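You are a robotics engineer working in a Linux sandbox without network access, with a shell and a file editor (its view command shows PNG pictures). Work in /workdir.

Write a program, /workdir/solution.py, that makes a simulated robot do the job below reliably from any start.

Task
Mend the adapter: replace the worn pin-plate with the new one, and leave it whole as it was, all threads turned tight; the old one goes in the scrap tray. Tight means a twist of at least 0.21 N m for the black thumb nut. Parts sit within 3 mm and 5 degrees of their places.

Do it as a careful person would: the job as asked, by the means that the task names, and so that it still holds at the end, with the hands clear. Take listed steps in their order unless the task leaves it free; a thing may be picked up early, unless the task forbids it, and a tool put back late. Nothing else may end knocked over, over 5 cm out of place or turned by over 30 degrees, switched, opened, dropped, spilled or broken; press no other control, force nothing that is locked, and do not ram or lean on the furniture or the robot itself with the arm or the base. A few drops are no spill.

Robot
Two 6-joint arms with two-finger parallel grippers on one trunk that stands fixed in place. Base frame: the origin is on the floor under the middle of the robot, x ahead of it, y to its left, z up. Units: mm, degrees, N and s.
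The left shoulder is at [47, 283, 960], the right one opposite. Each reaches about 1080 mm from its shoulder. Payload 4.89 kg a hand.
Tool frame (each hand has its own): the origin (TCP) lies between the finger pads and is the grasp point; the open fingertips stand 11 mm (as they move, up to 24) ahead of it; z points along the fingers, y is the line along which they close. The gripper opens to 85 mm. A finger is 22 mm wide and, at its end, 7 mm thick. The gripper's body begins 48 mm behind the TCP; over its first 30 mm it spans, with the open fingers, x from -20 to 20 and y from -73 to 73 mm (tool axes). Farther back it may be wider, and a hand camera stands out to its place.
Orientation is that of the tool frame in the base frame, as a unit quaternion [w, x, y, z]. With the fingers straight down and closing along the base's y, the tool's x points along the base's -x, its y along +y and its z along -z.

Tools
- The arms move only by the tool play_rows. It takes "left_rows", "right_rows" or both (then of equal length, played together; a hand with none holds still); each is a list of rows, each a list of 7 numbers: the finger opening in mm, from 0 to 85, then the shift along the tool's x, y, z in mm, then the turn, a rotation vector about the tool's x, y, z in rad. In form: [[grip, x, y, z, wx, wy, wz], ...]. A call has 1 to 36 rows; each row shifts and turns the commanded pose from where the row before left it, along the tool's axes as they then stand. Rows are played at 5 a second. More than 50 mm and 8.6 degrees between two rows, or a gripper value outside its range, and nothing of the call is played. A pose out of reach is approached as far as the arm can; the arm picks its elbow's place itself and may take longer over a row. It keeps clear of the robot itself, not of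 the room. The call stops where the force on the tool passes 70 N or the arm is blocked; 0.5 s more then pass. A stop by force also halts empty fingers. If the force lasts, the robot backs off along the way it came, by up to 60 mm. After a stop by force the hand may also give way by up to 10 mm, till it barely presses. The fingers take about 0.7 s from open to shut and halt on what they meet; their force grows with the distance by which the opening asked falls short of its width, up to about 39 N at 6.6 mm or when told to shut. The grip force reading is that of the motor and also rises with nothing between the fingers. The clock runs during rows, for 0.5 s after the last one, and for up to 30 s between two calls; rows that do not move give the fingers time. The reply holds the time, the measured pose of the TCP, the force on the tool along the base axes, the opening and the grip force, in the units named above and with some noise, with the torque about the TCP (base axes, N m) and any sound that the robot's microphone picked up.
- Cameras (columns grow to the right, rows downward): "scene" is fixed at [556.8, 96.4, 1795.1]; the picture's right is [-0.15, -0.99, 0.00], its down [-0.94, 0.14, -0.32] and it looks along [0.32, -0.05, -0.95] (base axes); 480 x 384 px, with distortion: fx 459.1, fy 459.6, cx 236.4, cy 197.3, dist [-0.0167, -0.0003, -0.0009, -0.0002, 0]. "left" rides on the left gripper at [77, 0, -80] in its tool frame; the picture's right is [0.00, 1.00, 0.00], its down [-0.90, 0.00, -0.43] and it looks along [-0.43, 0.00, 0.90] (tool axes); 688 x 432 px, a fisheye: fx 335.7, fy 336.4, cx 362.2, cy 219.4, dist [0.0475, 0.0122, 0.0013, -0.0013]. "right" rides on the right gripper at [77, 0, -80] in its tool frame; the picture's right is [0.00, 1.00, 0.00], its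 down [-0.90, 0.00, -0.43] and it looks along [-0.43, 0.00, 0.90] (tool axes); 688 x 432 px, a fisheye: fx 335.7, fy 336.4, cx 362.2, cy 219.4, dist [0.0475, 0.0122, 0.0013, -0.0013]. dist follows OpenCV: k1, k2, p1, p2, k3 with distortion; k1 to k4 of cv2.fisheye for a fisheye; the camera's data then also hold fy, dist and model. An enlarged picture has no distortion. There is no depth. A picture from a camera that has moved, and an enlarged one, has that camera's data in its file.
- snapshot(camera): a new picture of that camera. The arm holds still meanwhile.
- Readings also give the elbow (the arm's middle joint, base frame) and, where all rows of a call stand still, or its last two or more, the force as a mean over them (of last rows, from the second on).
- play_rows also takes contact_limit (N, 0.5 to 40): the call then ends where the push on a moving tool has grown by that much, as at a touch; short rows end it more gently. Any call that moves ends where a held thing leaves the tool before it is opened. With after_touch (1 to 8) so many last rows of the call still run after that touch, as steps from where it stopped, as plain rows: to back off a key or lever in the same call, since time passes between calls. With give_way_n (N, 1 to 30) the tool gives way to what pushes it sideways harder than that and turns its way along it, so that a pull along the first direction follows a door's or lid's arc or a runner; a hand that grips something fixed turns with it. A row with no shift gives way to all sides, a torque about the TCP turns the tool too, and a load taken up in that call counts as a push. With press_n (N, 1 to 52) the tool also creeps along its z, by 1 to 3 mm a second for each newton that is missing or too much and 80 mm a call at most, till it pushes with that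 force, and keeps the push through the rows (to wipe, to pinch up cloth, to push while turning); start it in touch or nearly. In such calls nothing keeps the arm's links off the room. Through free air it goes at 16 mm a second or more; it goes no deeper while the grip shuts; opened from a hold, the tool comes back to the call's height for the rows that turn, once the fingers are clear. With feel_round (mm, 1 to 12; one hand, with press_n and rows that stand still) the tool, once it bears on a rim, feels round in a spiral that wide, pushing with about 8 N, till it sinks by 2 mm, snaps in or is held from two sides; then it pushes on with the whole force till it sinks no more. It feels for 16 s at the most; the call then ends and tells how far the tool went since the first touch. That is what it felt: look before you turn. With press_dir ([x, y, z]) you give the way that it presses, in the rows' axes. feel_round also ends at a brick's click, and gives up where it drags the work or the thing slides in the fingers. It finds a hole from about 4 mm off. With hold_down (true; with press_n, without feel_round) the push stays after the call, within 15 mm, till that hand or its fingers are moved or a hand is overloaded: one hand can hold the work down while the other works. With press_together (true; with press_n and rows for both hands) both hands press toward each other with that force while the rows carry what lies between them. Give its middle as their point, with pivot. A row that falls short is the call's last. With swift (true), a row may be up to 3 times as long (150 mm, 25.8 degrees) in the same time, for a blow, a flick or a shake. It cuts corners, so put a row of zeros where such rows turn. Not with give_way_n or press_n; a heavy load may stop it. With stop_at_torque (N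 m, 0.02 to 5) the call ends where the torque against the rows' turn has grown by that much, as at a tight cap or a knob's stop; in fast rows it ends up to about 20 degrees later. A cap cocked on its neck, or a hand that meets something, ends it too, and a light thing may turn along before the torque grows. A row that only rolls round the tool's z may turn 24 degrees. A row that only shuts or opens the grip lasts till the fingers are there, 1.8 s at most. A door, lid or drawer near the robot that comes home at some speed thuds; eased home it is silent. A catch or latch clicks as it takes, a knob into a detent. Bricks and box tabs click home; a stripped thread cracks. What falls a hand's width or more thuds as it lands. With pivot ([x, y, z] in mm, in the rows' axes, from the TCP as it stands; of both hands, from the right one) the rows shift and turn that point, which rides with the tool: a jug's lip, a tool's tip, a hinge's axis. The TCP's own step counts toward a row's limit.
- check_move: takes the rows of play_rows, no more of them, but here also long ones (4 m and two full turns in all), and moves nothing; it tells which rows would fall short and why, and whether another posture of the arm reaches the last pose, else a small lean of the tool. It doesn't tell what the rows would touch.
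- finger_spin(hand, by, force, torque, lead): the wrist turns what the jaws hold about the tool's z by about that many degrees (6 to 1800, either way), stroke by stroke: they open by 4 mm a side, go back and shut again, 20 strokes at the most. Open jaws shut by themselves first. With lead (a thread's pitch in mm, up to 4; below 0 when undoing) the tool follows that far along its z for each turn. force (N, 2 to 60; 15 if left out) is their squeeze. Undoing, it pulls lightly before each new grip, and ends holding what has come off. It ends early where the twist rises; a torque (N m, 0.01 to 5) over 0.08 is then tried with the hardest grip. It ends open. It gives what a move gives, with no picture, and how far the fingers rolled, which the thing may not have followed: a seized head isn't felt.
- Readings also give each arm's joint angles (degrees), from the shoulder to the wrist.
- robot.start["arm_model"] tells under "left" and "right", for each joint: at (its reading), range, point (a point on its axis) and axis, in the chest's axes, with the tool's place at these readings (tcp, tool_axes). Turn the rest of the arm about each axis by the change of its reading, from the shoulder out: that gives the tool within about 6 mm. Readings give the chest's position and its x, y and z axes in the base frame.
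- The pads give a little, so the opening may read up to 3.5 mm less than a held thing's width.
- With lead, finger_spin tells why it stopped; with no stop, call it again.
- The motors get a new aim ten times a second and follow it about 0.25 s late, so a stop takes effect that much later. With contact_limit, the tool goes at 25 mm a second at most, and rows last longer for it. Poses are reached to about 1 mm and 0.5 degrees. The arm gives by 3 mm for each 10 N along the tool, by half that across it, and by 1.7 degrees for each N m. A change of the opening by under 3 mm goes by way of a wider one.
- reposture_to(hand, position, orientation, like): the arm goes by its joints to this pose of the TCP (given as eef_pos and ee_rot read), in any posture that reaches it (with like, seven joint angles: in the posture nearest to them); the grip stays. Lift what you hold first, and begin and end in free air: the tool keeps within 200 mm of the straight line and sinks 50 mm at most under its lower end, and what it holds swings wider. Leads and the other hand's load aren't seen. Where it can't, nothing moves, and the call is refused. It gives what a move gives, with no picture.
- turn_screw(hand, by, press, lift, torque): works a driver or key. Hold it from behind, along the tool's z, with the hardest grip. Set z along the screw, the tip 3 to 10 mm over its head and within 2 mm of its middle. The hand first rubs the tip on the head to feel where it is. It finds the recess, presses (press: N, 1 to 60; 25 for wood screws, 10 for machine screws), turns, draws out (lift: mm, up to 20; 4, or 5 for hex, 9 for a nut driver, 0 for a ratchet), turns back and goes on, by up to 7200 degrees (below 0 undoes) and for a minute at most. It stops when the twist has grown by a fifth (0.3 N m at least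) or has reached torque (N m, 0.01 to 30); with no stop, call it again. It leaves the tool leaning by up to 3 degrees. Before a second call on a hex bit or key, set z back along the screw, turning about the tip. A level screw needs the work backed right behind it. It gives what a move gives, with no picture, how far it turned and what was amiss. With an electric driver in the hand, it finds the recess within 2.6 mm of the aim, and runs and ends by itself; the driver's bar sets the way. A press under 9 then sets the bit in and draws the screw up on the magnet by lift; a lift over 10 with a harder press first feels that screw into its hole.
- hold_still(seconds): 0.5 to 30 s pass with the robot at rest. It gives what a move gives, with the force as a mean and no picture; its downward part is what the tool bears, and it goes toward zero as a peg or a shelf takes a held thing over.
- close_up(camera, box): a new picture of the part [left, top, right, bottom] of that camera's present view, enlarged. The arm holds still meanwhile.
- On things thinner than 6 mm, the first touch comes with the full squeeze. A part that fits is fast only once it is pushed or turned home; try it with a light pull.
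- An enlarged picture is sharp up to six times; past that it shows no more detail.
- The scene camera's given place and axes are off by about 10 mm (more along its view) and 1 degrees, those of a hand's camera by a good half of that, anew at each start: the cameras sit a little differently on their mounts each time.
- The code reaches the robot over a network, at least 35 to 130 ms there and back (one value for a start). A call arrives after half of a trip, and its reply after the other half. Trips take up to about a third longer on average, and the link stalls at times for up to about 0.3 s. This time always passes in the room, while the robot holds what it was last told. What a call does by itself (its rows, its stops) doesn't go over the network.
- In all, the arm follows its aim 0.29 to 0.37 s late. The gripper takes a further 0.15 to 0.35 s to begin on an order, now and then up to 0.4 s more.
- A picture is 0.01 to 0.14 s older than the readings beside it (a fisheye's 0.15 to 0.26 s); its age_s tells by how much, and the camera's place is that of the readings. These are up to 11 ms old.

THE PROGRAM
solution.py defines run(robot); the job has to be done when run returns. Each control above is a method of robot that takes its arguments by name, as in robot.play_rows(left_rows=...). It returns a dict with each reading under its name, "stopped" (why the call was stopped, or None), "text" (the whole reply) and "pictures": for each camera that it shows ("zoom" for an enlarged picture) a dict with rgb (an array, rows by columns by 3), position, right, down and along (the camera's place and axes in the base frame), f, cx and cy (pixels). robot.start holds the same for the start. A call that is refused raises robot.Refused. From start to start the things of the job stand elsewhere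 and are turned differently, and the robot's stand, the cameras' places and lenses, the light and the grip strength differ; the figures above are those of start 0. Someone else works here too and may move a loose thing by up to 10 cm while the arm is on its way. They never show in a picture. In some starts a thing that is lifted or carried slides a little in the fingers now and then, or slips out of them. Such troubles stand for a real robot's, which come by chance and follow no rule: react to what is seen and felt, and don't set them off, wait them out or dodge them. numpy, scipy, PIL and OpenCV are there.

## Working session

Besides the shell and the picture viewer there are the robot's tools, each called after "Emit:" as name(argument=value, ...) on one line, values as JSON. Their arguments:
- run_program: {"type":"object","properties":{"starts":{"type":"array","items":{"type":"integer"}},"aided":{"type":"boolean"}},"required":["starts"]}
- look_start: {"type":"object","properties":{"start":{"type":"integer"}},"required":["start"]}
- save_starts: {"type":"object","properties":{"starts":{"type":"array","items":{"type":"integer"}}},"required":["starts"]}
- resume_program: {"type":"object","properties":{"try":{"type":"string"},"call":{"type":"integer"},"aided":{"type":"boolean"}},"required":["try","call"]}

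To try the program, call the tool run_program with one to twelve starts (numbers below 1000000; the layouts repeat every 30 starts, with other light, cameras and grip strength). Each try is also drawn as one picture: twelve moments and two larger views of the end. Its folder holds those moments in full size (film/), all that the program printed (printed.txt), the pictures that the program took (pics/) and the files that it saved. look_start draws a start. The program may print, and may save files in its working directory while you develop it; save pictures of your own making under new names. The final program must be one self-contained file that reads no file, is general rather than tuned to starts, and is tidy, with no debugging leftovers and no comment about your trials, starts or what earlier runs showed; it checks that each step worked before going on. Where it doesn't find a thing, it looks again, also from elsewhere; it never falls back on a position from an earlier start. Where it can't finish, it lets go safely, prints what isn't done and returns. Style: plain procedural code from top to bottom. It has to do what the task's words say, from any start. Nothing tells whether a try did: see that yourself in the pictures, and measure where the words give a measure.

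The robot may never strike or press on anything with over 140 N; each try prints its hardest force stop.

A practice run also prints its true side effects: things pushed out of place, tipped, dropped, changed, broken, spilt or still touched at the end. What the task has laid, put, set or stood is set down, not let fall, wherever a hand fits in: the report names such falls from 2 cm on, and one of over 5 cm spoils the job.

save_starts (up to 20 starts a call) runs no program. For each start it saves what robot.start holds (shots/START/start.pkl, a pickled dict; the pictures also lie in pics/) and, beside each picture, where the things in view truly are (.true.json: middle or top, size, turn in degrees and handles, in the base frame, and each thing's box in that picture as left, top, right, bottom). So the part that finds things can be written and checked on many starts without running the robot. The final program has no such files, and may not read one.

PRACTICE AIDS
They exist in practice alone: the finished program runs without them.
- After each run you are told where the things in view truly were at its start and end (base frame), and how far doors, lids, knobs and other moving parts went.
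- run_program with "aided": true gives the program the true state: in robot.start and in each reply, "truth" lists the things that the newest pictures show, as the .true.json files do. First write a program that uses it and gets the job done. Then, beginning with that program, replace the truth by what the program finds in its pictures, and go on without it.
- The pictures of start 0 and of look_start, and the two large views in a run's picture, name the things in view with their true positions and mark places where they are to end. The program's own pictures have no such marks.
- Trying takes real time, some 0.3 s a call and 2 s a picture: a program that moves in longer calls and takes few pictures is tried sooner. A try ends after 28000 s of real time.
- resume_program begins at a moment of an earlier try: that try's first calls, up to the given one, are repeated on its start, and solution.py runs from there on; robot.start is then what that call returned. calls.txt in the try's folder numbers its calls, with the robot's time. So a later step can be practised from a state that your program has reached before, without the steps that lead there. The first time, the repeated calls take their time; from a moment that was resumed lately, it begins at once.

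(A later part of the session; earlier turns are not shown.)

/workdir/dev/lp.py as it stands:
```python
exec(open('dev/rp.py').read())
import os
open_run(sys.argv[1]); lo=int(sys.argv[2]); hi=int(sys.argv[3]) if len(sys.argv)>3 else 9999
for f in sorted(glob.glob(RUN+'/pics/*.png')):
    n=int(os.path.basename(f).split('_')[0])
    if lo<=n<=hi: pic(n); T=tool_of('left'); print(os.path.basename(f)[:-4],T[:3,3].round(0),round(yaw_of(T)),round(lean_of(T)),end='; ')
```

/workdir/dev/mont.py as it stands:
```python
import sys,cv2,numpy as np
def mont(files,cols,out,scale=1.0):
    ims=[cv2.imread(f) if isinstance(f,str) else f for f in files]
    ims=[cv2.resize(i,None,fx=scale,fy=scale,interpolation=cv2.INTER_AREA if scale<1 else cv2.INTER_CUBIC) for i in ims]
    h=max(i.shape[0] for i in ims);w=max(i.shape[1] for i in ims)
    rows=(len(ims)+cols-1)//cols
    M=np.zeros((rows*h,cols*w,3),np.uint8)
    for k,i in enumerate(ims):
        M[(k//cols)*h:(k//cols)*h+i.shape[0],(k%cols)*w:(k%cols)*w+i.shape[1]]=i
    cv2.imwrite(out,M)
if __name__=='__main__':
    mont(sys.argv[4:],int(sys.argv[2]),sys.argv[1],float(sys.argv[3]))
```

Emit:
run_program(starts=[63,64,65,66,67,68,69,70,71,72,73,74])

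```text
start 63: the program ran to its end; ended at 930 s after 394 calls; force stops 0; side effects: none; picture: runs/032_start63/film.png
truly, at the start (base frame, mm): pin-plate middle [805.0, 507.0, 751.0], turned -65.0 degrees; white guide plate middle [835.0, 155.0, 811.0], turned -90.0 degrees; green reference board middle [835.0, 155.0, 819.0], turned -90.0 degrees; red hold-down bridge middle [835.0, 155.0, 828.0], turned -90.0 degrees; black thumb nut middle [835.0, 211.0, 852.0], turned -90.0 degrees; black thumb nut middle [835.0, 99.0, 852.0], turned -90.0 degrees; worn pin-plate middle [835.0, 155.0, 801.0], turned -90.0 degrees; scrap tray top [845.0, -155.0, 744.0], turned -90.0 degrees
truly, at the end (base frame, mm): pin-plate middle [835.0, 156.0, 801.0], turned -90.0 degrees; white guide plate middle [835.0, 155.0, 811.0], turned -90.0 degrees; green reference board middle [834.0, 155.0, 819.0], turned -90.0 degrees; red hold-down bridge middle [1015.0, 415.0, 756.0], turned -81.0 degrees; black thumb nut middle [803.0, 335.0, 748.0], turned -164.0 degrees; black thumb nut middle [727.0, 355.0, 748.0], turned -157.0 degrees; worn pin-plate middle [685.0, 5.0, 751.0], turned -90.0 degrees; scrap tray top [845.0, -155.0, 744.0], turned -90.0 degrees
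Trying again: the fingers cannot get at the bridge.
Trying again: the fingers cannot get at the bridge.
Trying again: the fingers cannot get at the bridge.
Trying again: the fingers cannot get at the bridge.
Trying again: the fingers cannot get at the bridge.
Trying again: the fingers cannot get at the bridge.
Trying again: the fingers cannot get at the bridge.
Trying again: the fingers cannot get at the bridge.
Trying again: the fingers cannot get at the bridge.
Trying again: the fingers cannot get at the bridge.
Trying again: the fingers cannot get at the bridge.
Trying again: the fingers cannot get at the bridge.
Trying again: the fingers cannot get at the bridge.
Trying again: the fingers cannot get at the bridge.
Stopped: the bridge could not be put in place. Not done: fit the bridge; fit the second nut; fit the first nut; pass the worn pin-plate to the other hand; check the adapter; put the worn pin-plate in the scrap tray

start 64: the program ran to its end; ended at 942 s after 435 calls; force stops 0; side effects: none; picture: runs/032_start64/film.png
truly, at the start (base frame, mm): pin-plate middle [718.0, 218.0, 751.0], turned -173.0 degrees; white guide plate middle [835.0, 105.0, 811.0], turned -90.0 degrees; green reference board middle [835.0, 105.0, 819.0], turned -90.0 degrees; red hold-down bridge middle [835.0, 105.0, 828.0], turned -90.0 degrees; black thumb nut middle [835.0, 161.0, 852.0], turned -90.0 degrees; black thumb nut middle [835.0, 49.0, 852.0], turned -90.0 degrees; worn pin-plate middle [835.0, 105.0, 801.0], turned -90.0 degrees; scrap tray top [845.0, -205.0, 744.0], turned -90.0 degrees
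truly, at the end (base frame, mm): pin-plate middle [835.0, 105.0, 801.0], turned -90.0 degrees; white guide plate middle [835.0, 105.0, 811.0], turned -90.0 degrees; green reference board middle [834.0, 105.0, 819.0], turned -90.0 degrees; red hold-down bridge middle [835.0, 104.0, 828.0], turned -89.0 degrees; black thumb nut middle [835.0, 161.0, 852.0], turned -46.0 degrees; black thumb nut middle [835.0, 49.0, 852.0], turned -53.0 degrees; worn pin-plate middle [844.0, -205.0, 755.0], turned -90.0 degrees; scrap tray top [845.0, -205.0, 744.0], turned -90.0 degrees
The second nut takes 0.38 N m.
The first nut takes 0.38 N m.
The adapter is mended and tight, and the worn pin-plate is in the scrap tray.

start 65: the program ran to its end; ended at 913 s after 419 calls; force stops 0; side effects: none; picture: runs/032_start65/film.png
truly, at the start (base frame, mm): pin-plate middle [800.0, 265.0, 751.0], turned 131.0 degrees; white guide plate middle [835.0, 105.0, 811.0], turned -90.0 degrees; green reference board middle [835.0, 105.0, 819.0], turned -90.0 degrees; red hold-down bridge middle [835.0, 105.0, 828.0], turned -90.0 degrees; black thumb nut middle [835.0, 161.0, 852.0], turned -90.0 degrees; black thumb nut middle [835.0, 49.0, 852.0], turned -90.0 degrees; worn pin-plate middle [835.0, 105.0, 801.0], turned -90.0 degrees; scrap tray top [845.0, -205.0, 744.0], turned -90.0 degrees; white weighing cup middle [360.0, 710.0, 930.0], turned 0.0 degrees
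truly, at the end (base frame, mm): pin-plate middle [834.0, 105.0, 801.0], turned -90.0 degrees; white guide plate middle [835.0, 105.0, 811.0], turned -90.0 degrees; green reference board middle [835.0, 105.0, 819.0], turned -91.0 degrees; red hold-down bridge middle [835.0, 105.0, 828.0], turned -90.0 degrees; black thumb nut middle [835.0, 161.0, 852.0], turned -49.0 degrees; black thumb nut middle [835.0, 49.0, 852.0], turned -48.0 degrees; worn pin-plate middle [844.0, -205.0, 755.0], turned -90.0 degrees; scrap tray top [845.0, -205.0, 744.0], turned -90.0 degrees
The second nut takes 0.36 N m.
The first nut takes 0.39 N m.
The adapter is mended and tight, and the worn pin-plate is in the scrap tray.

start 66: the program ran to its end; ended at 834 s after 408 calls; force stops 0; side effects: none; picture: runs/032_start66/film.png
truly, at the start (base frame, mm): pin-plate middle [825.0, 383.0, 751.0], turned 18.0 degrees; white guide plate middle [835.0, 55.0, 811.0], turned -90.0 degrees; green reference board middle [835.0, 55.0, 819.0], turned -90.0 degrees; red hold-down bridge middle [835.0, 55.0, 828.0], turned -90.0 degrees; black thumb nut middle [835.0, 111.0, 852.0], turned -90.0 degrees; black thumb nut middle [835.0, -1.0, 852.0], turned -90.0 degrees; worn pin-plate middle [835.0, 55.0, 801.0], turned -90.0 degrees; scrap tray top [845.0, -255.0, 744.0], turned -90.0 degrees
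truly, at the end (base frame, mm): pin-plate middle [835.0, 55.0, 801.0], turned -90.0 degrees; white guide plate middle [835.0, 55.0, 811.0], turned -90.0 degrees; green reference board middle [835.0, 55.0, 819.0], turned -90.0 degrees; red hold-down bridge middle [835.0, 55.0, 828.0], turned -90.0 degrees; black thumb nut middle [835.0, 111.0, 852.0], turned -44.0 degrees; black thumb nut middle [835.0, -1.0, 852.0], turned -44.0 degrees; worn pin-plate middle [845.0, -254.0, 755.0], turned -90.0 degrees; scrap tray top [845.0, -255.0, 744.0], turned -90.0 degrees
The second nut takes 0.35 N m.
The first nut takes 0.35 N m.
The adapter is mended and tight, and the worn pin-plate is in the scrap tray.

start 67: the program ran to its end; ended at 922 s after 444 calls; force stops 0; side effects: none; picture: runs/032_start67/film.png
truly, at the start (base frame, mm): pin-plate middle [883.0, 294.0, 751.0], turned -102.0 degrees; white guide plate middle [835.0, 105.0, 811.0], turned -90.0 degrees; green reference board middle [835.0, 105.0, 819.0], turned -90.0 degrees; red hold-down bridge middle [835.0, 105.0, 828.0], turned -90.0 degrees; black thumb nut middle [835.0, 161.0, 852.0], turned -90.0 degrees; black thumb nut middle [835.0, 49.0, 852.0], turned -90.0 degrees; worn pin-plate middle [835.0, 105.0, 801.0], turned -90.0 degrees; scrap tray top [845.0, -205.0, 744.0], turned -90.0 degrees; scrap tray middle [845.0, -205.0, 757.0], turned -90.0 degrees
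truly, at the end (base frame, mm): pin-plate middle [835.0, 105.0, 801.0], turned -90.0 degrees; white guide plate middle [834.0, 106.0, 811.0], turned -90.0 degrees; green reference board middle [835.0, 106.0, 819.0], turned -90.0 degrees; red hold-down bridge middle [835.0, 105.0, 828.0], turned -89.0 degrees; black thumb nut middle [835.0, 161.0, 852.0], turned -48.0 degrees; black thumb nut middle [835.0, 49.0, 852.0], turned -47.0 degrees; worn pin-plate middle [844.0, -208.0, 755.0], turned -90.0 degrees; scrap tray top [845.0, -205.0, 744.0], turned -90.0 degrees
The second nut takes 0.43 N m.
The first nut takes 0.35 N m.
The adapter is mended and tight, and the worn pin-plate is in the scrap tray.

start 68: the program ran to its end; ended at 918 s after 413 calls; force stops 0; side effects: none; picture: runs/032_start68/film.png
truly, at the start (base frame, mm): pin-plate middle [795.0, 421.0, 751.0], turned 105.0 degrees; white guide plate middle [835.0, 105.0, 811.0], turned -90.0 degrees; green reference board middle [835.0, 105.0, 819.0], turned -90.0 degrees; red hold-down bridge middle [835.0, 105.0, 828.0], turned -90.0 degrees; black thumb nut middle [835.0, 161.0, 852.0], turned -90.0 degrees; black thumb nut middle [835.0, 49.0, 852.0], turned -90.0 degrees; worn pin-plate middle [835.0, 105.0, 801.0], turned -90.0 degrees; scrap tray top [845.0, -205.0, 744.0], turned -90.0 degrees; adapter base middle [833.0, 105.0, 798.0], turned -90.0 degrees
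truly, at the end (base frame, mm): pin-plate middle [835.0, 105.0, 801.0], turned -90.0 degrees; white guide plate middle [835.0, 105.0, 811.0], turned -90.0 degrees; green reference board middle [835.0, 105.0, 819.0], turned -90.0 degrees; red hold-down bridge middle [835.0, 105.0, 828.0], turned -90.0 degrees; black thumb nut middle [835.0, 161.0, 852.0], turned -44.0 degrees; black thumb nut middle [835.0, 49.0, 852.0], turned -38.0 degrees; worn pin-plate middle [845.0, -205.0, 755.0], turned -90.0 degrees; scrap tray top [845.0, -205.0, 744.0], turned -90.0 degrees
The second nut takes 0.39 N m.
The first nut takes 0.34 N m.
The adapter is mended and tight, and the worn pin-plate is in the scrap tray.

start 69: the program ran to its end; ended at 936 s after 434 calls; force stops 0; side effects: none; picture: runs/032_start69/film.png
truly, at the start (base frame, mm): pin-plate middle [852.0, 474.0, 751.0], turned -168.0 degrees; white guide plate middle [885.0, 155.0, 811.0], turned -90.0 degrees; green reference board middle [885.0, 155.0, 819.0], turned -90.0 degrees; red hold-down bridge middle [885.0, 155.0, 828.0], turned -90.0 degrees; black thumb nut middle [885.0, 211.0, 852.0], turned -90.0 degrees; black thumb nut middle [885.0, 99.0, 852.0], turned -90.0 degrees; worn pin-plate middle [885.0, 155.0, 801.0], turned -90.0 degrees; scrap tray top [895.0, -155.0, 744.0], turned -90.0 degrees; white weighing cup middle [410.0, 760.0, 930.0], turned 0.0 degrees
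truly, at the end (base frame, mm): pin-plate middle [885.0, 155.0, 801.0], turned -90.0 degrees; white guide plate middle [885.0, 156.0, 811.0], turned -90.0 degrees; green reference board middle [884.0, 156.0, 819.0], turned -90.0 degrees; red hold-down bridge middle [885.0, 154.0, 828.0], turned -90.0 degrees; black thumb nut middle [885.0, 211.0, 852.0], turned -62.0 degrees; black thumb nut middle [885.0, 99.0, 852.0], turned -43.0 degrees; worn pin-plate middle [895.0, -154.0, 755.0], turned -90.0 degrees; scrap tray top [895.0, -155.0, 744.0], turned -90.0 degrees
The second nut takes 0.41 N m.
The first nut takes 0.38 N m.
The adapter is mended and tight, and the worn pin-plate is in the scrap tray.

start 70: the program ran to its end; ended at 884 s after 416 calls; force stops 0; side effects: none; picture: runs/032_start70/film.png
truly, at the start (base frame, mm): pin-plate middle [733.0, 504.0, 751.0], turned 99.0 degrees; white guide plate middle [835.0, 205.0, 811.0], turned -90.0 degrees; green reference board middle [835.0, 205.0, 819.0], turned -90.0 degrees; red hold-down bridge middle [835.0, 205.0, 828.0], turned -90.0 degrees; black thumb nut middle [835.0, 261.0, 852.0], turned -90.0 degrees; black thumb nut middle [835.0, 149.0, 852.0], turned -90.0 degrees; worn pin-plate middle [835.0, 205.0, 801.0], turned -90.0 degrees; scrap tray top [845.0, -105.0, 744.0], turned -90.0 degrees; white weighing cup middle [360.0, 810.0, 930.0], turned 0.0 degrees
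truly, at the end (base frame, mm): pin-plate middle [835.0, 206.0, 801.0], turned -90.0 degrees; white guide plate middle [835.0, 206.0, 811.0], turned -90.0 degrees; green reference board middle [834.0, 206.0, 819.0], turned -90.0 degrees; red hold-down bridge middle [835.0, 206.0, 828.0], turned -90.0 degrees; black thumb nut middle [835.0, 261.0, 852.0], turned -46.0 degrees; black thumb nut middle [835.0, 149.0, 852.0], turned -46.0 degrees; worn pin-plate middle [845.0, -107.0, 755.0], turned -90.0 degrees; scrap tray top [845.0, -105.0, 744.0], turned -90.0 degrees; adapter base middle [833.0, 205.0, 798.0], turned -90.0 degrees
The second nut takes 0.40 N m.
The first nut takes 0.35 N m.
The adapter is mended and tight, and the worn pin-plate is in the scrap tray.

start 71: the program ran to its end; ended at 901 s after 418 calls; force stops 0; side effects: none; picture: runs/032_start71/film.png
truly, at the start (base frame, mm): pin-plate middle [775.0, 268.0, 751.0], turned -97.0 degrees; white guide plate middle [835.0, 105.0, 811.0], turned -90.0 degrees; green reference board middle [835.0, 105.0, 819.0], turned -90.0 degrees; red hold-down bridge middle [835.0, 105.0, 828.0], turned -90.0 degrees; black thumb nut middle [835.0, 161.0, 852.0], turned -90.0 degrees; black thumb nut middle [835.0, 49.0, 852.0], turned -90.0 degrees; worn pin-plate middle [835.0, 105.0, 801.0], turned -90.0 degrees; scrap tray top [845.0, -205.0, 744.0], turned -90.0 degrees; scrap tray middle [845.0, -205.0, 757.0], turned -90.0 degrees
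truly, at the end (base frame, mm): pin-plate middle [835.0, 105.0, 801.0], turned -90.0 degrees; white guide plate middle [835.0, 104.0, 811.0], turned -90.0 degrees; green reference board middle [835.0, 104.0, 819.0], turned -90.0 degrees; red hold-down bridge middle [835.0, 106.0, 828.0], turned -89.0 degrees; black thumb nut middle [835.0, 161.0, 852.0], turned -45.0 degrees; black thumb nut middle [835.0, 49.0, 852.0], turned -43.0 degrees; worn pin-plate middle [845.0, -204.0, 755.0], turned -90.0 degrees; scrap tray top [845.0, -205.0, 744.0], turned -90.0 degrees
The second nut takes 0.42 N m.
The first nut takes 0.39 N m.
The adapter is mended and tight, and the worn pin-plate is in the scrap tray.

start 72: the program ran to its end; ended at 887 s after 425 calls; force stops 0; side effects: none; picture: runs/032_start72/film.png
truly, at the start (base frame, mm): pin-plate middle [773.0, 341.0, 751.0], turned -176.0 degrees; white guide plate middle [835.0, 105.0, 811.0], turned -90.0 degrees; green reference board middle [835.0, 105.0, 819.0], turned -90.0 degrees; red hold-down bridge middle [835.0, 105.0, 828.0], turned -90.0 degrees; black thumb nut middle [835.0, 161.0, 852.0], turned -90.0 degrees; black thumb nut middle [835.0, 49.0, 852.0], turned -90.0 degrees; worn pin-plate middle [835.0, 105.0, 801.0], turned -90.0 degrees; scrap tray top [845.0, -205.0, 744.0], turned -90.0 degrees; scrap tray middle [845.0, -205.0, 757.0], turned -90.0 degrees
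truly, at the end (base frame, mm): pin-plate middle [835.0, 105.0, 801.0], turned -90.0 degrees; white guide plate middle [835.0, 106.0, 811.0], turned -90.0 degrees; green reference board middle [835.0, 106.0, 819.0], turned -90.0 degrees; red hold-down bridge middle [835.0, 105.0, 828.0], turned -90.0 degrees; black thumb nut middle [835.0, 161.0, 852.0], turned -51.0 degrees; black thumb nut middle [835.0, 49.0, 852.0], turned -42.0 degrees; worn pin-plate middle [844.0, -205.0, 755.0], turned -90.0 degrees; scrap tray top [845.0, -205.0, 744.0], turned -90.0 degrees
The second nut takes 0.34 N m.
The first nut takes 0.42 N m.
The adapter is mended and tight, and the worn pin-plate is in the scrap tray.

start 73: the program ran to its end; ended at 856 s after 409 calls; force stops 0; side effects: none; picture: runs/032_start73/film.png
truly, at the start (base frame, mm): pin-plate middle [882.0, 492.0, 751.0], turned -125.0 degrees; white guide plate middle [835.0, 155.0, 811.0], turned -90.0 degrees; green reference board middle [835.0, 155.0, 819.0], turned -90.0 degrees; red hold-down bridge middle [835.0, 155.0, 828.0], turned -90.0 degrees; black thumb nut middle [835.0, 211.0, 852.0], turned -90.0 degrees; black thumb nut middle [835.0, 99.0, 852.0], turned -90.0 degrees; worn pin-plate middle [835.0, 155.0, 801.0], turned -90.0 degrees; scrap tray top [845.0, -155.0, 744.0], turned -90.0 degrees; scrap tray middle [845.0, -155.0, 757.0], turned -90.0 degrees
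truly, at the end (base frame, mm): pin-plate middle [836.0, 155.0, 801.0], turned -90.0 degrees; white guide plate middle [835.0, 156.0, 811.0], turned -90.0 degrees; green reference board middle [835.0, 156.0, 819.0], turned -90.0 degrees; red hold-down bridge middle [835.0, 156.0, 828.0], turned -90.0 degrees; black thumb nut middle [835.0, 211.0, 852.0], turned -45.0 degrees; black thumb nut middle [835.0, 99.0, 852.0], turned -41.0 degrees; worn pin-plate middle [844.0, -154.0, 755.0], turned -90.0 degrees; scrap tray top [845.0, -155.0, 744.0], turned -90.0 degrees
The second nut takes 0.36 N m.
The first nut takes 0.35 N m.
The adapter is mended and tight, and the worn pin-plate is in the scrap tray.

start 74: the program ran to its end; ended at 867 s after 416 calls; force stops 0; side effects: none; picture: runs/032_start74/film.png
truly, at the start (base frame, mm): pin-plate middle [862.0, 519.0, 751.0], turned 94.0 degrees; white guide plate middle [835.0, 205.0, 811.0], turned -90.0 degrees; green reference board middle [835.0, 205.0, 819.0], turned -90.0 degrees; red hold-down bridge middle [835.0, 205.0, 828.0], turned -90.0 degrees; black thumb nut middle [835.0, 261.0, 852.0], turned -90.0 degrees; black thumb nut middle [835.0, 149.0, 852.0], turned -90.0 degrees; worn pin-plate middle [835.0, 205.0, 801.0], turned -90.0 degrees; scrap tray top [845.0, -105.0, 744.0], turned -90.0 degrees; white weighing cup middle [360.0, 810.0, 930.0], turned 0.0 degrees
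truly, at the end (base frame, mm): pin-plate middle [835.0, 205.0, 801.0], turned -90.0 degrees; white guide plate middle [835.0, 205.0, 811.0], turned -90.0 degrees; green reference board middle [834.0, 205.0, 819.0], turned -90.0 degrees; red hold-down bridge middle [835.0, 205.0, 828.0], turned -90.0 degrees; black thumb nut middle [835.0, 261.0, 852.0], turned 74.0 degrees; black thumb nut middle [835.0, 149.0, 852.0], turned -43.0 degrees; worn pin-plate middle [845.0, -103.0, 755.0], turned -90.0 degrees; scrap tray top [845.0, -105.0, 744.0], turned -90.0 degrees; adapter base middle [833.0, 205.0, 798.0], turned -90.0 degrees
The second nut takes 0.35 N m.
The first nut takes 0.35 N m.
The adapter is mended and tight, and the worn pin-plate is in the scrap tray.
```

```bash
cd /workdir && python dev/lp.py runs/032_start63 150 330 | sed 's/  */ /g'; echo; grep -E 'close_up|snapshot' runs/032_start63/calls.txt | sed -n '25,60p' | tr '\n' ';'; python dev/mont.py dev/o2.png 3 1 $(ls runs/032_start63/film/*.png | sed -n '7,12p')
```

```text
152 335.6 s close_up;162 357.0 s close_up;163 357.1 s snapshot;171 371.6 s close_up;172 371.8 s close_up;182 394.4 s close_up;183 394.4 s snapshot;191 412.4 s close_up;198 429.0 s close_up;199 429.1 s close_up;209 455.3 s close_up;212 459.4 s close_up;222 479.1 s close_up;223 479.2 s close_up;228 494.6 s close_up;231 498.2 s close_up;234 503.3 s close_up;236 505.5 s snapshot;239 512.2 s snapshot;242 515.8 s snapshot;245 519.6 s snapshot;248 523.4 s snapshot;251 543.6 s snapshot;254 547.0 s snapshot;257 550.8 s snapshot;260 554.5 s snapshot;263 574.9 s snapshot;266 578.5 s snapshot;269 582.2 s snapshot;272 586.0 s snapshot;275 606.0 s snapshot;278 609.6 s snapshot;281 613.4 s snapshot;284 617.2 s snapshot;287 637.6 s snapshot;290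 641.0 s snapshot;Traceback (most recent call last):
  File "/workdir/dev/lp.py", line 3, in <module>
    open_run(sys.argv[1]); lo=int(sys.argv[2]); hi=int(sys.argv[3]) if len(sys.argv)>3 else 9999
    ~~~~~~~~^^^^^^^^^^^^^
  File "<string>", line 7, in open_run
FileNotFoundError: [Errno 2] No such file or directory: 'shots/63/start.pkl'
```

View /workdir/dev/o2.png

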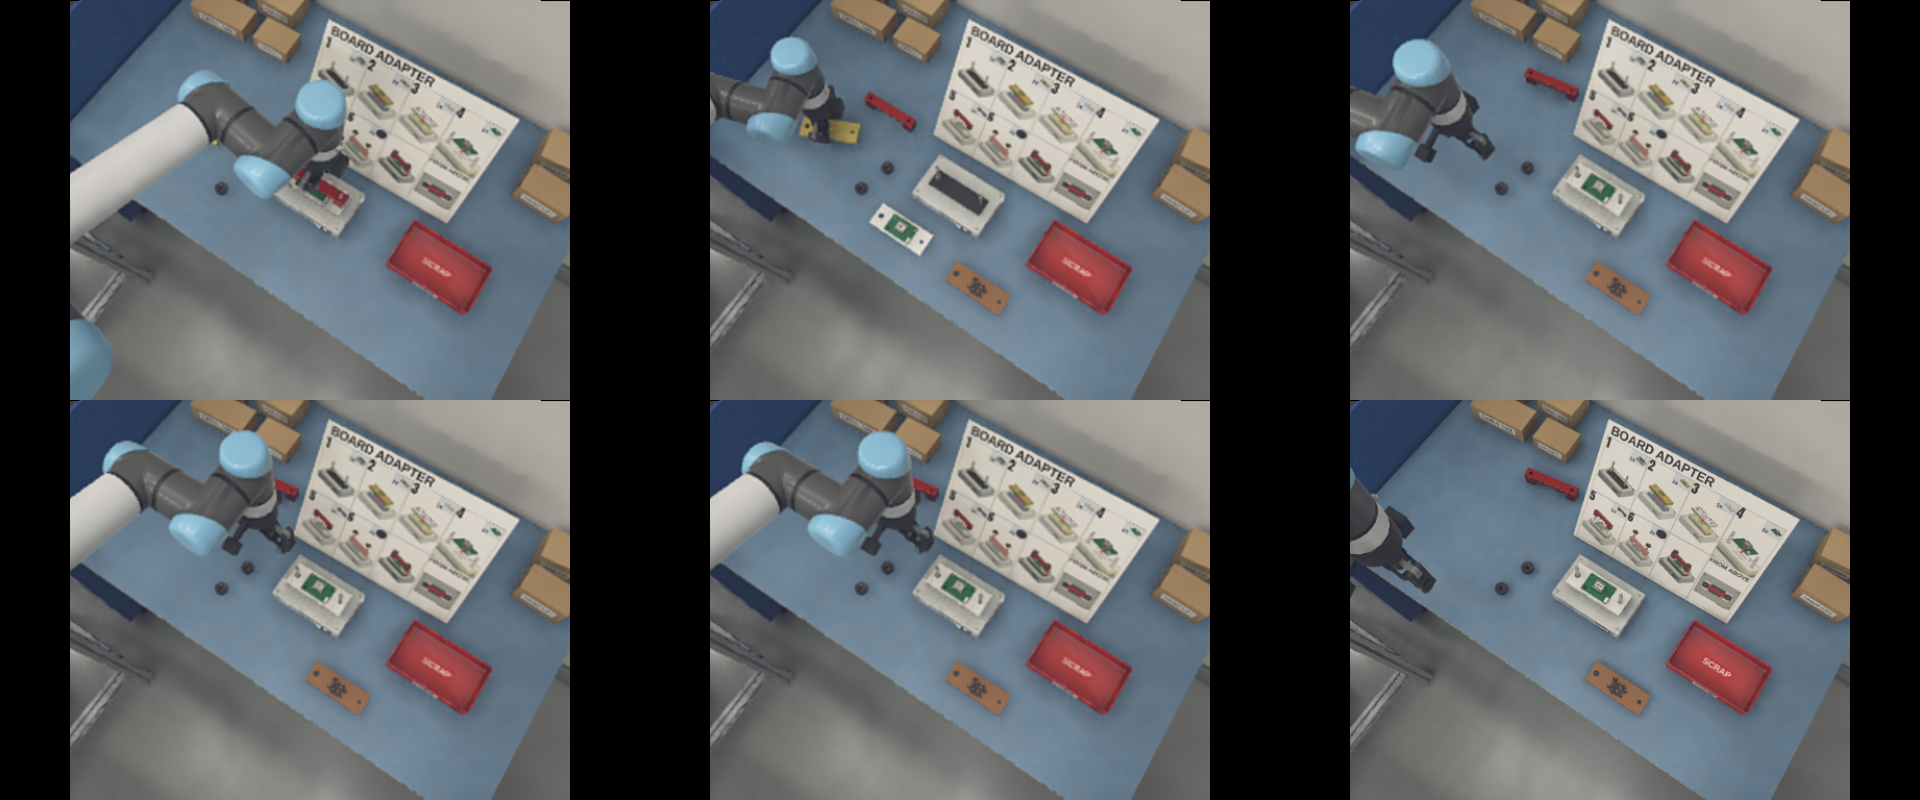

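```bash
cd /workdir && cmp solution.py dev/final_v6.py && wc -l solution.py src/*.py && ls && cat src/a_geom.py
```

```text
  1583 solution.py
   342 src/a_geom.py
   153 src/b_vision.py
   188 src/c_motion.py
   399 src/d_find.py
   390 src/e_handle.py
   103 src/f_job.py
  3158 total
dev
pics
runs
shots
solution.py
src
src_v1
src_v2
src_v3
src_v4
src_v5
src_v6
start0
"""Replace the worn pin-plate of the board adapter and put the old one in the scrap tray.

Things are located by fitting their outlines to pictures from the hand cameras, whose mounts
are measured first. A pose is a 4 x 4 matrix; lengths are in mm and angles in degrees.
"""
from contextlib import suppress
from functools import lru_cache
from itertools import product

import cv2
import numpy as np
from numpy.linalg import inv, norm
from scipy.ndimage import map_coordinates
from scipy.optimize import minimize
from scipy.spatial import KDTree
from scipy.spatial.transform import Rotation

WORKER, HELPER = 'left', 'right'    # the hand on the adapter's side, and that on the tray's
RESTS = {WORKER: (600, 380, 1080), HELPER: (550, -380, 1080)}
LOOKOUTS = {WORKER: ((750, 280), (750, 50), (780, 480), (640, 250)),
            HELPER: ((740, 0), (800, -200), (640, -200))}
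BENCH_GUESS = 740.0      # usual bench height; the real one is measured
POST_X = 56.0            # the posts stand this far from the adapter's middle
POST_TOP = 115.0
TRAY_FLOOR = 4.0
THREAD = 7.0             # how far a nut runs on its thread
PITCH = 1.25
ARM_LENGTH = 817.0       # upper arm and forearm together
REACH = 865.0            # a hand works on the bench up to this far from under its shoulder
WRIST_LINK = 100.0       # between two joints of the wrist
HAND_LENGTH = 242.0      # from the last of them to the TCP
WRIST = 167.0            # how far the wrist is rolled either way
TWIST_AIM = 0.34         # N m
TWIST_ENOUGH = 0.27      # N m: the 0.21 asked for, and the sensor's noise
CLEAR = 10.0             # kept over other things on the way
HOVER = 25.0             # the last look before a grip is taken from this much higher
FINGER_PLAY = 11.0       # the fingers open this much wider than what they take
WORK_ROOM = 400.0        # the hands work no farther than this from the adapter
MOVED = 135.0            # a thing that someone has moved is sought within this distance
GOOD_FIT = 0.6           # share of a thing's outline that a picture has to confirm
SURE_FIT = 0.7           # the same for a thing that could be anywhere

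# The least and the most of hue, saturation and brightness, once the bench has its usual colour.
BENCH_COLOUR = (105, 126, 150)
COLOURS = {'bench': ((195, 0.19, 75), (232, 0.5, 400)), 'white': ((-60, 0, 95), (300, 0.17, 400)),
           'red': ((-20, 0.42, 50), (6, 1, 400)), 'brown': ((4, 0.18, 45), (38, 0.7, 400)),
           'yellow': ((39, 0.25, 90), (70, 1, 400)), 'green': ((120, 0.22, 40), (185, 1, 400)),
           'grey': ((-60, 0, 0), (300, 0.29, 92)), 'black': ((-60, 0, 0), (300, 0.36, 68))}
DARK = ['black', 'grey']
CELL = 2.5               # the size of a cell in the map of the bench
MAP = np.dstack(np.meshgrid(np.arange(450, 1150, CELL), np.arange(-500, 800, CELL)))
UP = np.array([0.0, 0.0, 1.0])

world = {}


class Trouble(Exception):
    """A step has not worked."""


class DeadEnd(Trouble):
    """A step has not worked, and another try would be useless or unsafe."""


# ---------------------------------------------------------------- geometry

def pose(shift=(0, 0, 0), turn=(0, 0, 0)):
    """The pose with this position and this rotation vector."""
    matrix = np.eye(4)
    matrix[:3, :3] = cv2.Rodrigues(np.radians(np.array(turn, float)))[0]
    matrix[:3, 3] = shift
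    return matrix


def turn_of(matrix):
    return Rotation.from_matrix(matrix[:3, :3]).as_rotvec(degrees=True)


def heading_of(vector):
    return np.degrees(np.arctan2(vector[1], vector[0]))


def yaw_of(matrix):
    return heading_of(matrix[:, 0])


def tilt_of(matrix):
    return np.degrees(np.arccos(np.clip(matrix[2, 2], -1, 1)))


def raised(matrix, height):
    return pose((0, 0, height)) @ matrix


def apply(matrix, points):
    return np.asarray(points, float) @ matrix[:3, :3].T + matrix[:3, 3]


def unit(vectors):
    return vectors / np.maximum(norm(vectors, axis=-1, keepdims=True), 1e-9)


def turn_between(one, other):
    """The shortest rotation vector that takes one direction to the other."""
    normal = np.cross(one, other)
    return unit(normal) * np.degrees(np.arctan2(norm(normal), np.dot(one, other)))


def pointed_like(model, matrix):
    """The pose, given half a turn if its x points against the model's."""
    return matrix @ pose(turn=(0, 0, 180 * (matrix[:3, 0] @ model[:3, 0] < 0)))


def agree(one, other, shift, angle):
    """Whether two poses differ by less than this shift and this angle."""
    change = inv(one) @ other
    return norm(change[:3, 3]) < shift and norm(turn_of(change)) < angle


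def prism(polygon, low, high, bevel):
    """A convex solid: its corners, its face planes and points along its edges.

    Each edge point comes with the edge's direction and the normals of its two faces.
    """
    count = len(polygon)
    foot, top = np.c_[polygon, np.full(count, low)], np.c_[polygon, np.full(count, high)]
    sides = unit(np.cross(np.roll(foot, -1, 0) - foot, UP))
    edges = []
    for i in range(count):
        j = (i + 1) % count
        for a, b, other in ((top[i], top[j], UP), (foot[i], foot[j], -UP),
                            (foot[j], top[j], sides[j])):
            steps = max(1, round(norm(b - a) / 2.5))
            edges += [(a + (b - a) * (k + 0.5) / steps, unit(b - a), sides[i], other)
                      for k in range(steps)]
    return {'corners': np.r_[foot, top], 'normals': np.r_[sides, [UP, -UP]], 'bevel': bevel,
            'offsets': np.r_[np.sum(sides * foot, 1), high, -low], 'edges': np.array(edges)}


def block(xs, ys, zs, bevel=0.3):
    (x0, x1), (y0, y1) = sorted(xs), sorted(ys)
    return prism(np.array([[x0, y0], [x1, y0], [x1, y1], [x0, y1]], float), *zs, bevel)


def circle(count):
    angles = np.arange(count) * 2 * np.pi / count
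    return np.c_[np.cos(angles), np.sin(angles)]


def rod(middle, radius, zs, sides=8, bevel=0.0):
    return prism(middle + circle(sides) * radius / np.cos(np.pi / sides), *zs, bevel)


def bores(zs, *holes):
    """Points on the rims of holes given as (x, y, radius), each with the rim's direction."""
    return np.array([((x + radius * c, y + radius * s, z), (-s, c, 0))
                     for x, y, radius in holes for z in zs for c, s in circle(round(3 * radius))]
                    ).reshape(-1, 2, 3)


# Each thing in its own frame: the origin under its middle, x toward the post with the collar.
# body: the solids that have its colours; extras: its other solids; seat: its place on the base;
# entry: the height over its seat from which it is free; holds: the pose and the size of boxes
# that the fingers can take across their y; slant: how it leans when it stands on end;
# dark: where it is black.
PIN_BLOCK = block((-68, 68), (-20, 20), (38, 50))
PIN_PLATE = {'body': [block((-70, 70), (-25, 25), (0, 12))], 'extras': [],
             'rims': bores((0, 12), (POST_X, 0, 7.0), (-POST_X, 0, 4.8)),
             'seat': (0, 0, 50), 'entry': POST_TOP - 50,
             'holds': [(pose((0, 0, 6)), (140, 50, 12))]}
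NUT = {'body': [rod((0, 0), 14.6, (5, 16), 32, 0.8), rod((0, 0), 8, (0, 5), 16)], 'extras': [],
       'rims': bores((0, 16), (0, 0, 4.3)), 'colours': DARK, 'dark': [rod((0, 0), 15, (0, 16))],
       'entry': POST_TOP - 104, 'holds': [(pose((0, 0, 10.5)), (0, 29.5, 11))]}
THINGS = {
    'base': {'body': [block((-90, 90), (-57.5, 57.5), (3, 38), 2.5)],
             'extras': [PIN_BLOCK] + [rod((x, 0), 4, (50, POST_TOP)) for x in (POST_X, -POST_X)],
             'rims': bores(()), 'colours': ['white', 'red', 'green'], 'dark': [PIN_BLOCK],
             'seat': (0, 0, 0)},
    'worn pin-plate': dict(PIN_PLATE, colours=['brown'], dark=[rod((0, 0), 18, (12, 22))]),
    'new pin-plate': dict(PIN_PLATE, colours=['yellow']),
    'guide plate': {'body': [block((-70.3, 70.3), (-27.2, 27.2), (0, 10))], 'extras': [],
                    'rims': bores((0, 10), (POST_X, 0, 6.7), (-POST_X, 0, 4.8)),
                    'colours': ['white', 'green'], 'seat': (0, 0, 62), 'entry': POST_TOP - 62,
                    'holds': [(pose((0, 0, 5)), (140, 54, 10))]},
    'board': {'body': [block((-34.1, 34.1), (-22, 22), (0, 1.6))],
              'extras': [block((-12, 12), (-13, 9), (1.6, 13.6), 0.8),
                         block((22, 30), (12, 19), (1.6, 2.8)),
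                         block((-33, -26), (8, 20), (1.6, 7.6))],
              'rims': bores((0, 1.6), (28, -15.5, 2.8), (-28, -15.5, 2.8)), 'colours': ['green'],
              'seat': (0, 0, 72), 'entry': 8, 'holds': [(pose((0, -2, 7.6)), (24, 22, 12))]},
    'bridge': {'body': [block((-70, 70), (-12, 12), (22, 32), 0.6),
                        block((44, 68), (-12, 12), (0, 22), 0.6),
                        block((-68, -44), (-12, 12), (0, 22), 0.6)], 'extras': [],
               'rims': bores((0, 32), (POST_X, 0, 5.2), (-POST_X, 0, 5.2)), 'colours': ['red'],
               'seat': (0, 0, 72), 'entry': POST_TOP - 72, 'slant': 2 / 22,
               'dark': [block((-44, 44), (-12, 12), (0, 22))],
               'holds': [(pose((0, 0, 27)), (140, 24, 10)),
                         (pose((POST_X, 0, 16), (90, 0, 0)), (24, 32, 24)),
                         (pose((-POST_X, 0, 16), (90, 0, 0)), (24, 32, 24))]},
    'first nut': dict(NUT, seat=(POST_X, 0, 104)),
    'second nut': dict(NUT, seat=(-POST_X, 0, 104)),
    'scrap tray': {'body': [block((-100, 100), (-60, 60), (0, 35), 1.5)], 'extras': [],
                   'rims': bores(()), 'colours': ['red']},
}
TRAY_SHELL = [block((-100, 100), (-60, 60), (0, TRAY_FLOOR)),
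              block((-100, 100), (56, 60), (0, 35)), block((-100, 100), (-60, -56), (0, 35)),
              block((96, 100), (-60, 60), (0, 35)), block((-100, -96), (-60, 60), (0, 35))]
HAND_AND_CAMERA = [block((-45, 45), (-45, 45), (-180, -80)),
                   block((20, 110), (-30, 30), (-130, -55))]
NUTS = ('first nut', 'second nut')
AS_FOUND = ('base', 'worn pin-plate', 'guide plate', 'board', 'bridge') + NUTS
MENDED = ('base', 'new pin-plate', 'guide plate', 'board', 'bridge') + NUTS[::-1]


def solids_of(name):
    """The solids that give a thing its outline."""
    return THINGS[name]['body'] + THINGS[name]['extras']


def matter_of(name):
    """The solids of a thing that stand in the way of a look or a finger."""
    return TRAY_SHELL if name == 'scrap tray' else solids_of(name)


def corners_of(solids):
    return np.vstack([solid['corners'] for solid in solids])


def points_on(solids):
    """Points along all edges of these solids."""
    return np.vstack([solid['edges'][:, 0] for solid in solids])


def points_of(name, at):
    return apply(at, points_on(matter_of(name)))


def middle_of(name):
    corners = corners_of(THINGS[name]['body'])
    return (corners.min(0) + corners.max(0)) / 2


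def fingertip(opening):
    """How far the fingertips stand ahead of the TCP; they swing on links as they shut."""
    return np.sqrt(57.5 ** 2 - (opening / 2 - 5.5) ** 2) - 33.0


@lru_cache
def finger_solids(opening):
    tip, gap = fingertip(opening), opening / 2
    return [block((-wide, wide), (side * gap, side * (gap + thick)), zs)
            for side in (1, -1)
            for wide, thick, zs in ((11, 8, (tip - 10, tip)), (11, 15, (tip - 32, tip - 10)),
                                    (20, max(31, 62 - gap), (-80, tip - 32)))]


def hand_solids(opening):
    return finger_solids(opening) + HAND_AND_CAMERA


def depths_in(solids, at, points):
    """How deep each point lies in solids that have this pose; below zero if it is outside."""
    local = apply(inv(at), points)
    return np.max([(solid['offsets'] - local @ solid['normals'].T).min(1) for solid in solids], 0)


def shaded(points, eye, solid, grown):
    """Which points the solid, grown by that much, hides from the eye (all in its frame)."""
    room = solid['offsets'] + grown - solid['normals'] @ eye
    rate = (points - eye) @ solid['normals'].T
    crossing = room / np.where(np.abs(rate) < 1e-9, 1e-9, rate)
    enters = np.where(rate <= -1e-9, crossing, 0).max(1)
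    leaves = np.where(rate > -1e-9, crossing, 1).min(1)
    return enters < np.minimum(leaves, 1)


# ---------------------------------------------------------------- where things are

def carrier_of(name):
    return 'guide plate' if name == 'board' else 'base'


def seat_of(name):
    """Where a part belongs, going by the part whose posts or pins locate it."""
    carrier = carrier_of(name)
    return world['at'][carrier] @ pose(np.subtract(THINGS[name]['seat'], THINGS[carrier]['seat']))


def height_over(name, place):
    return world['at'][name][2, 3] - place[2, 3]


def is_mounted(name):
    """Whether a part is on its posts or pins, at whatever height."""
    if 'entry' not in THINGS[name] or carrier_of(name) not in world['at']:
        return False
    off = inv(seat_of(name)) @ world['at'][name]
    return bool(norm(off[:2, 3]) < 4 and -4 < off[2, 3] < THINGS[name]['entry'] - 1
                and tilt_of(off) < 15)


def is_seated(name):
    """Whether a part lies right down in its place; which way a round or even one points is free."""
    at, seat = world['at'][name], seat_of(name)
    yaws = {'bridge': (0, 180), **dict.fromkeys(NUTS, [yaw_of(inv(seat) @ at)])}.get(name, [0])
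    return any(agree(at, seat @ pose(turn=(0, 0, yaw)), 2.5, 4) for yaw in yaws)


def lies_flat(name):
    at = world['at'][name]
    return tilt_of(at) < 4 and abs(at[2, 3] - world['bench']) < 2.5


def with_riders(name, at):
    """The poses of a thing and of all that is mounted on it, once it has this pose."""
    poses = {name: at}
    for rider, place in world['at'].items():
        if carrier_of(rider) == name and is_mounted(rider):
            poses.update(with_riders(rider, at @ inv(world['at'][name]) @ place))
    return poses


def others_than(name):
    """The poses of all known things but this one and its riders."""
    skipped = with_riders(name, np.eye(4))
    return {other: at for other, at in world['at'].items() if other not in skipped}


def obstacles(name):
    return np.vstack([np.empty((0, 3))] + [points_of(*pair) for pair in others_than(name).items()])


def depths_round(name, points):
    """How deep each point lies in the bench or in the things round the named one."""
    depths = [depths_in(matter_of(other), at, points) for other, at in others_than(name).items()]
    return np.max([world['bench'] - points[:, 2]] + depths, 0)


def overlap(name, solids, at):
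    """How deep solids at this pose and what is round the named thing reach into each other."""
    return max(depths_round(name, apply(at, points_on(solids))).max(),
               depths_in(solids, at, obstacles(name)).max())
```

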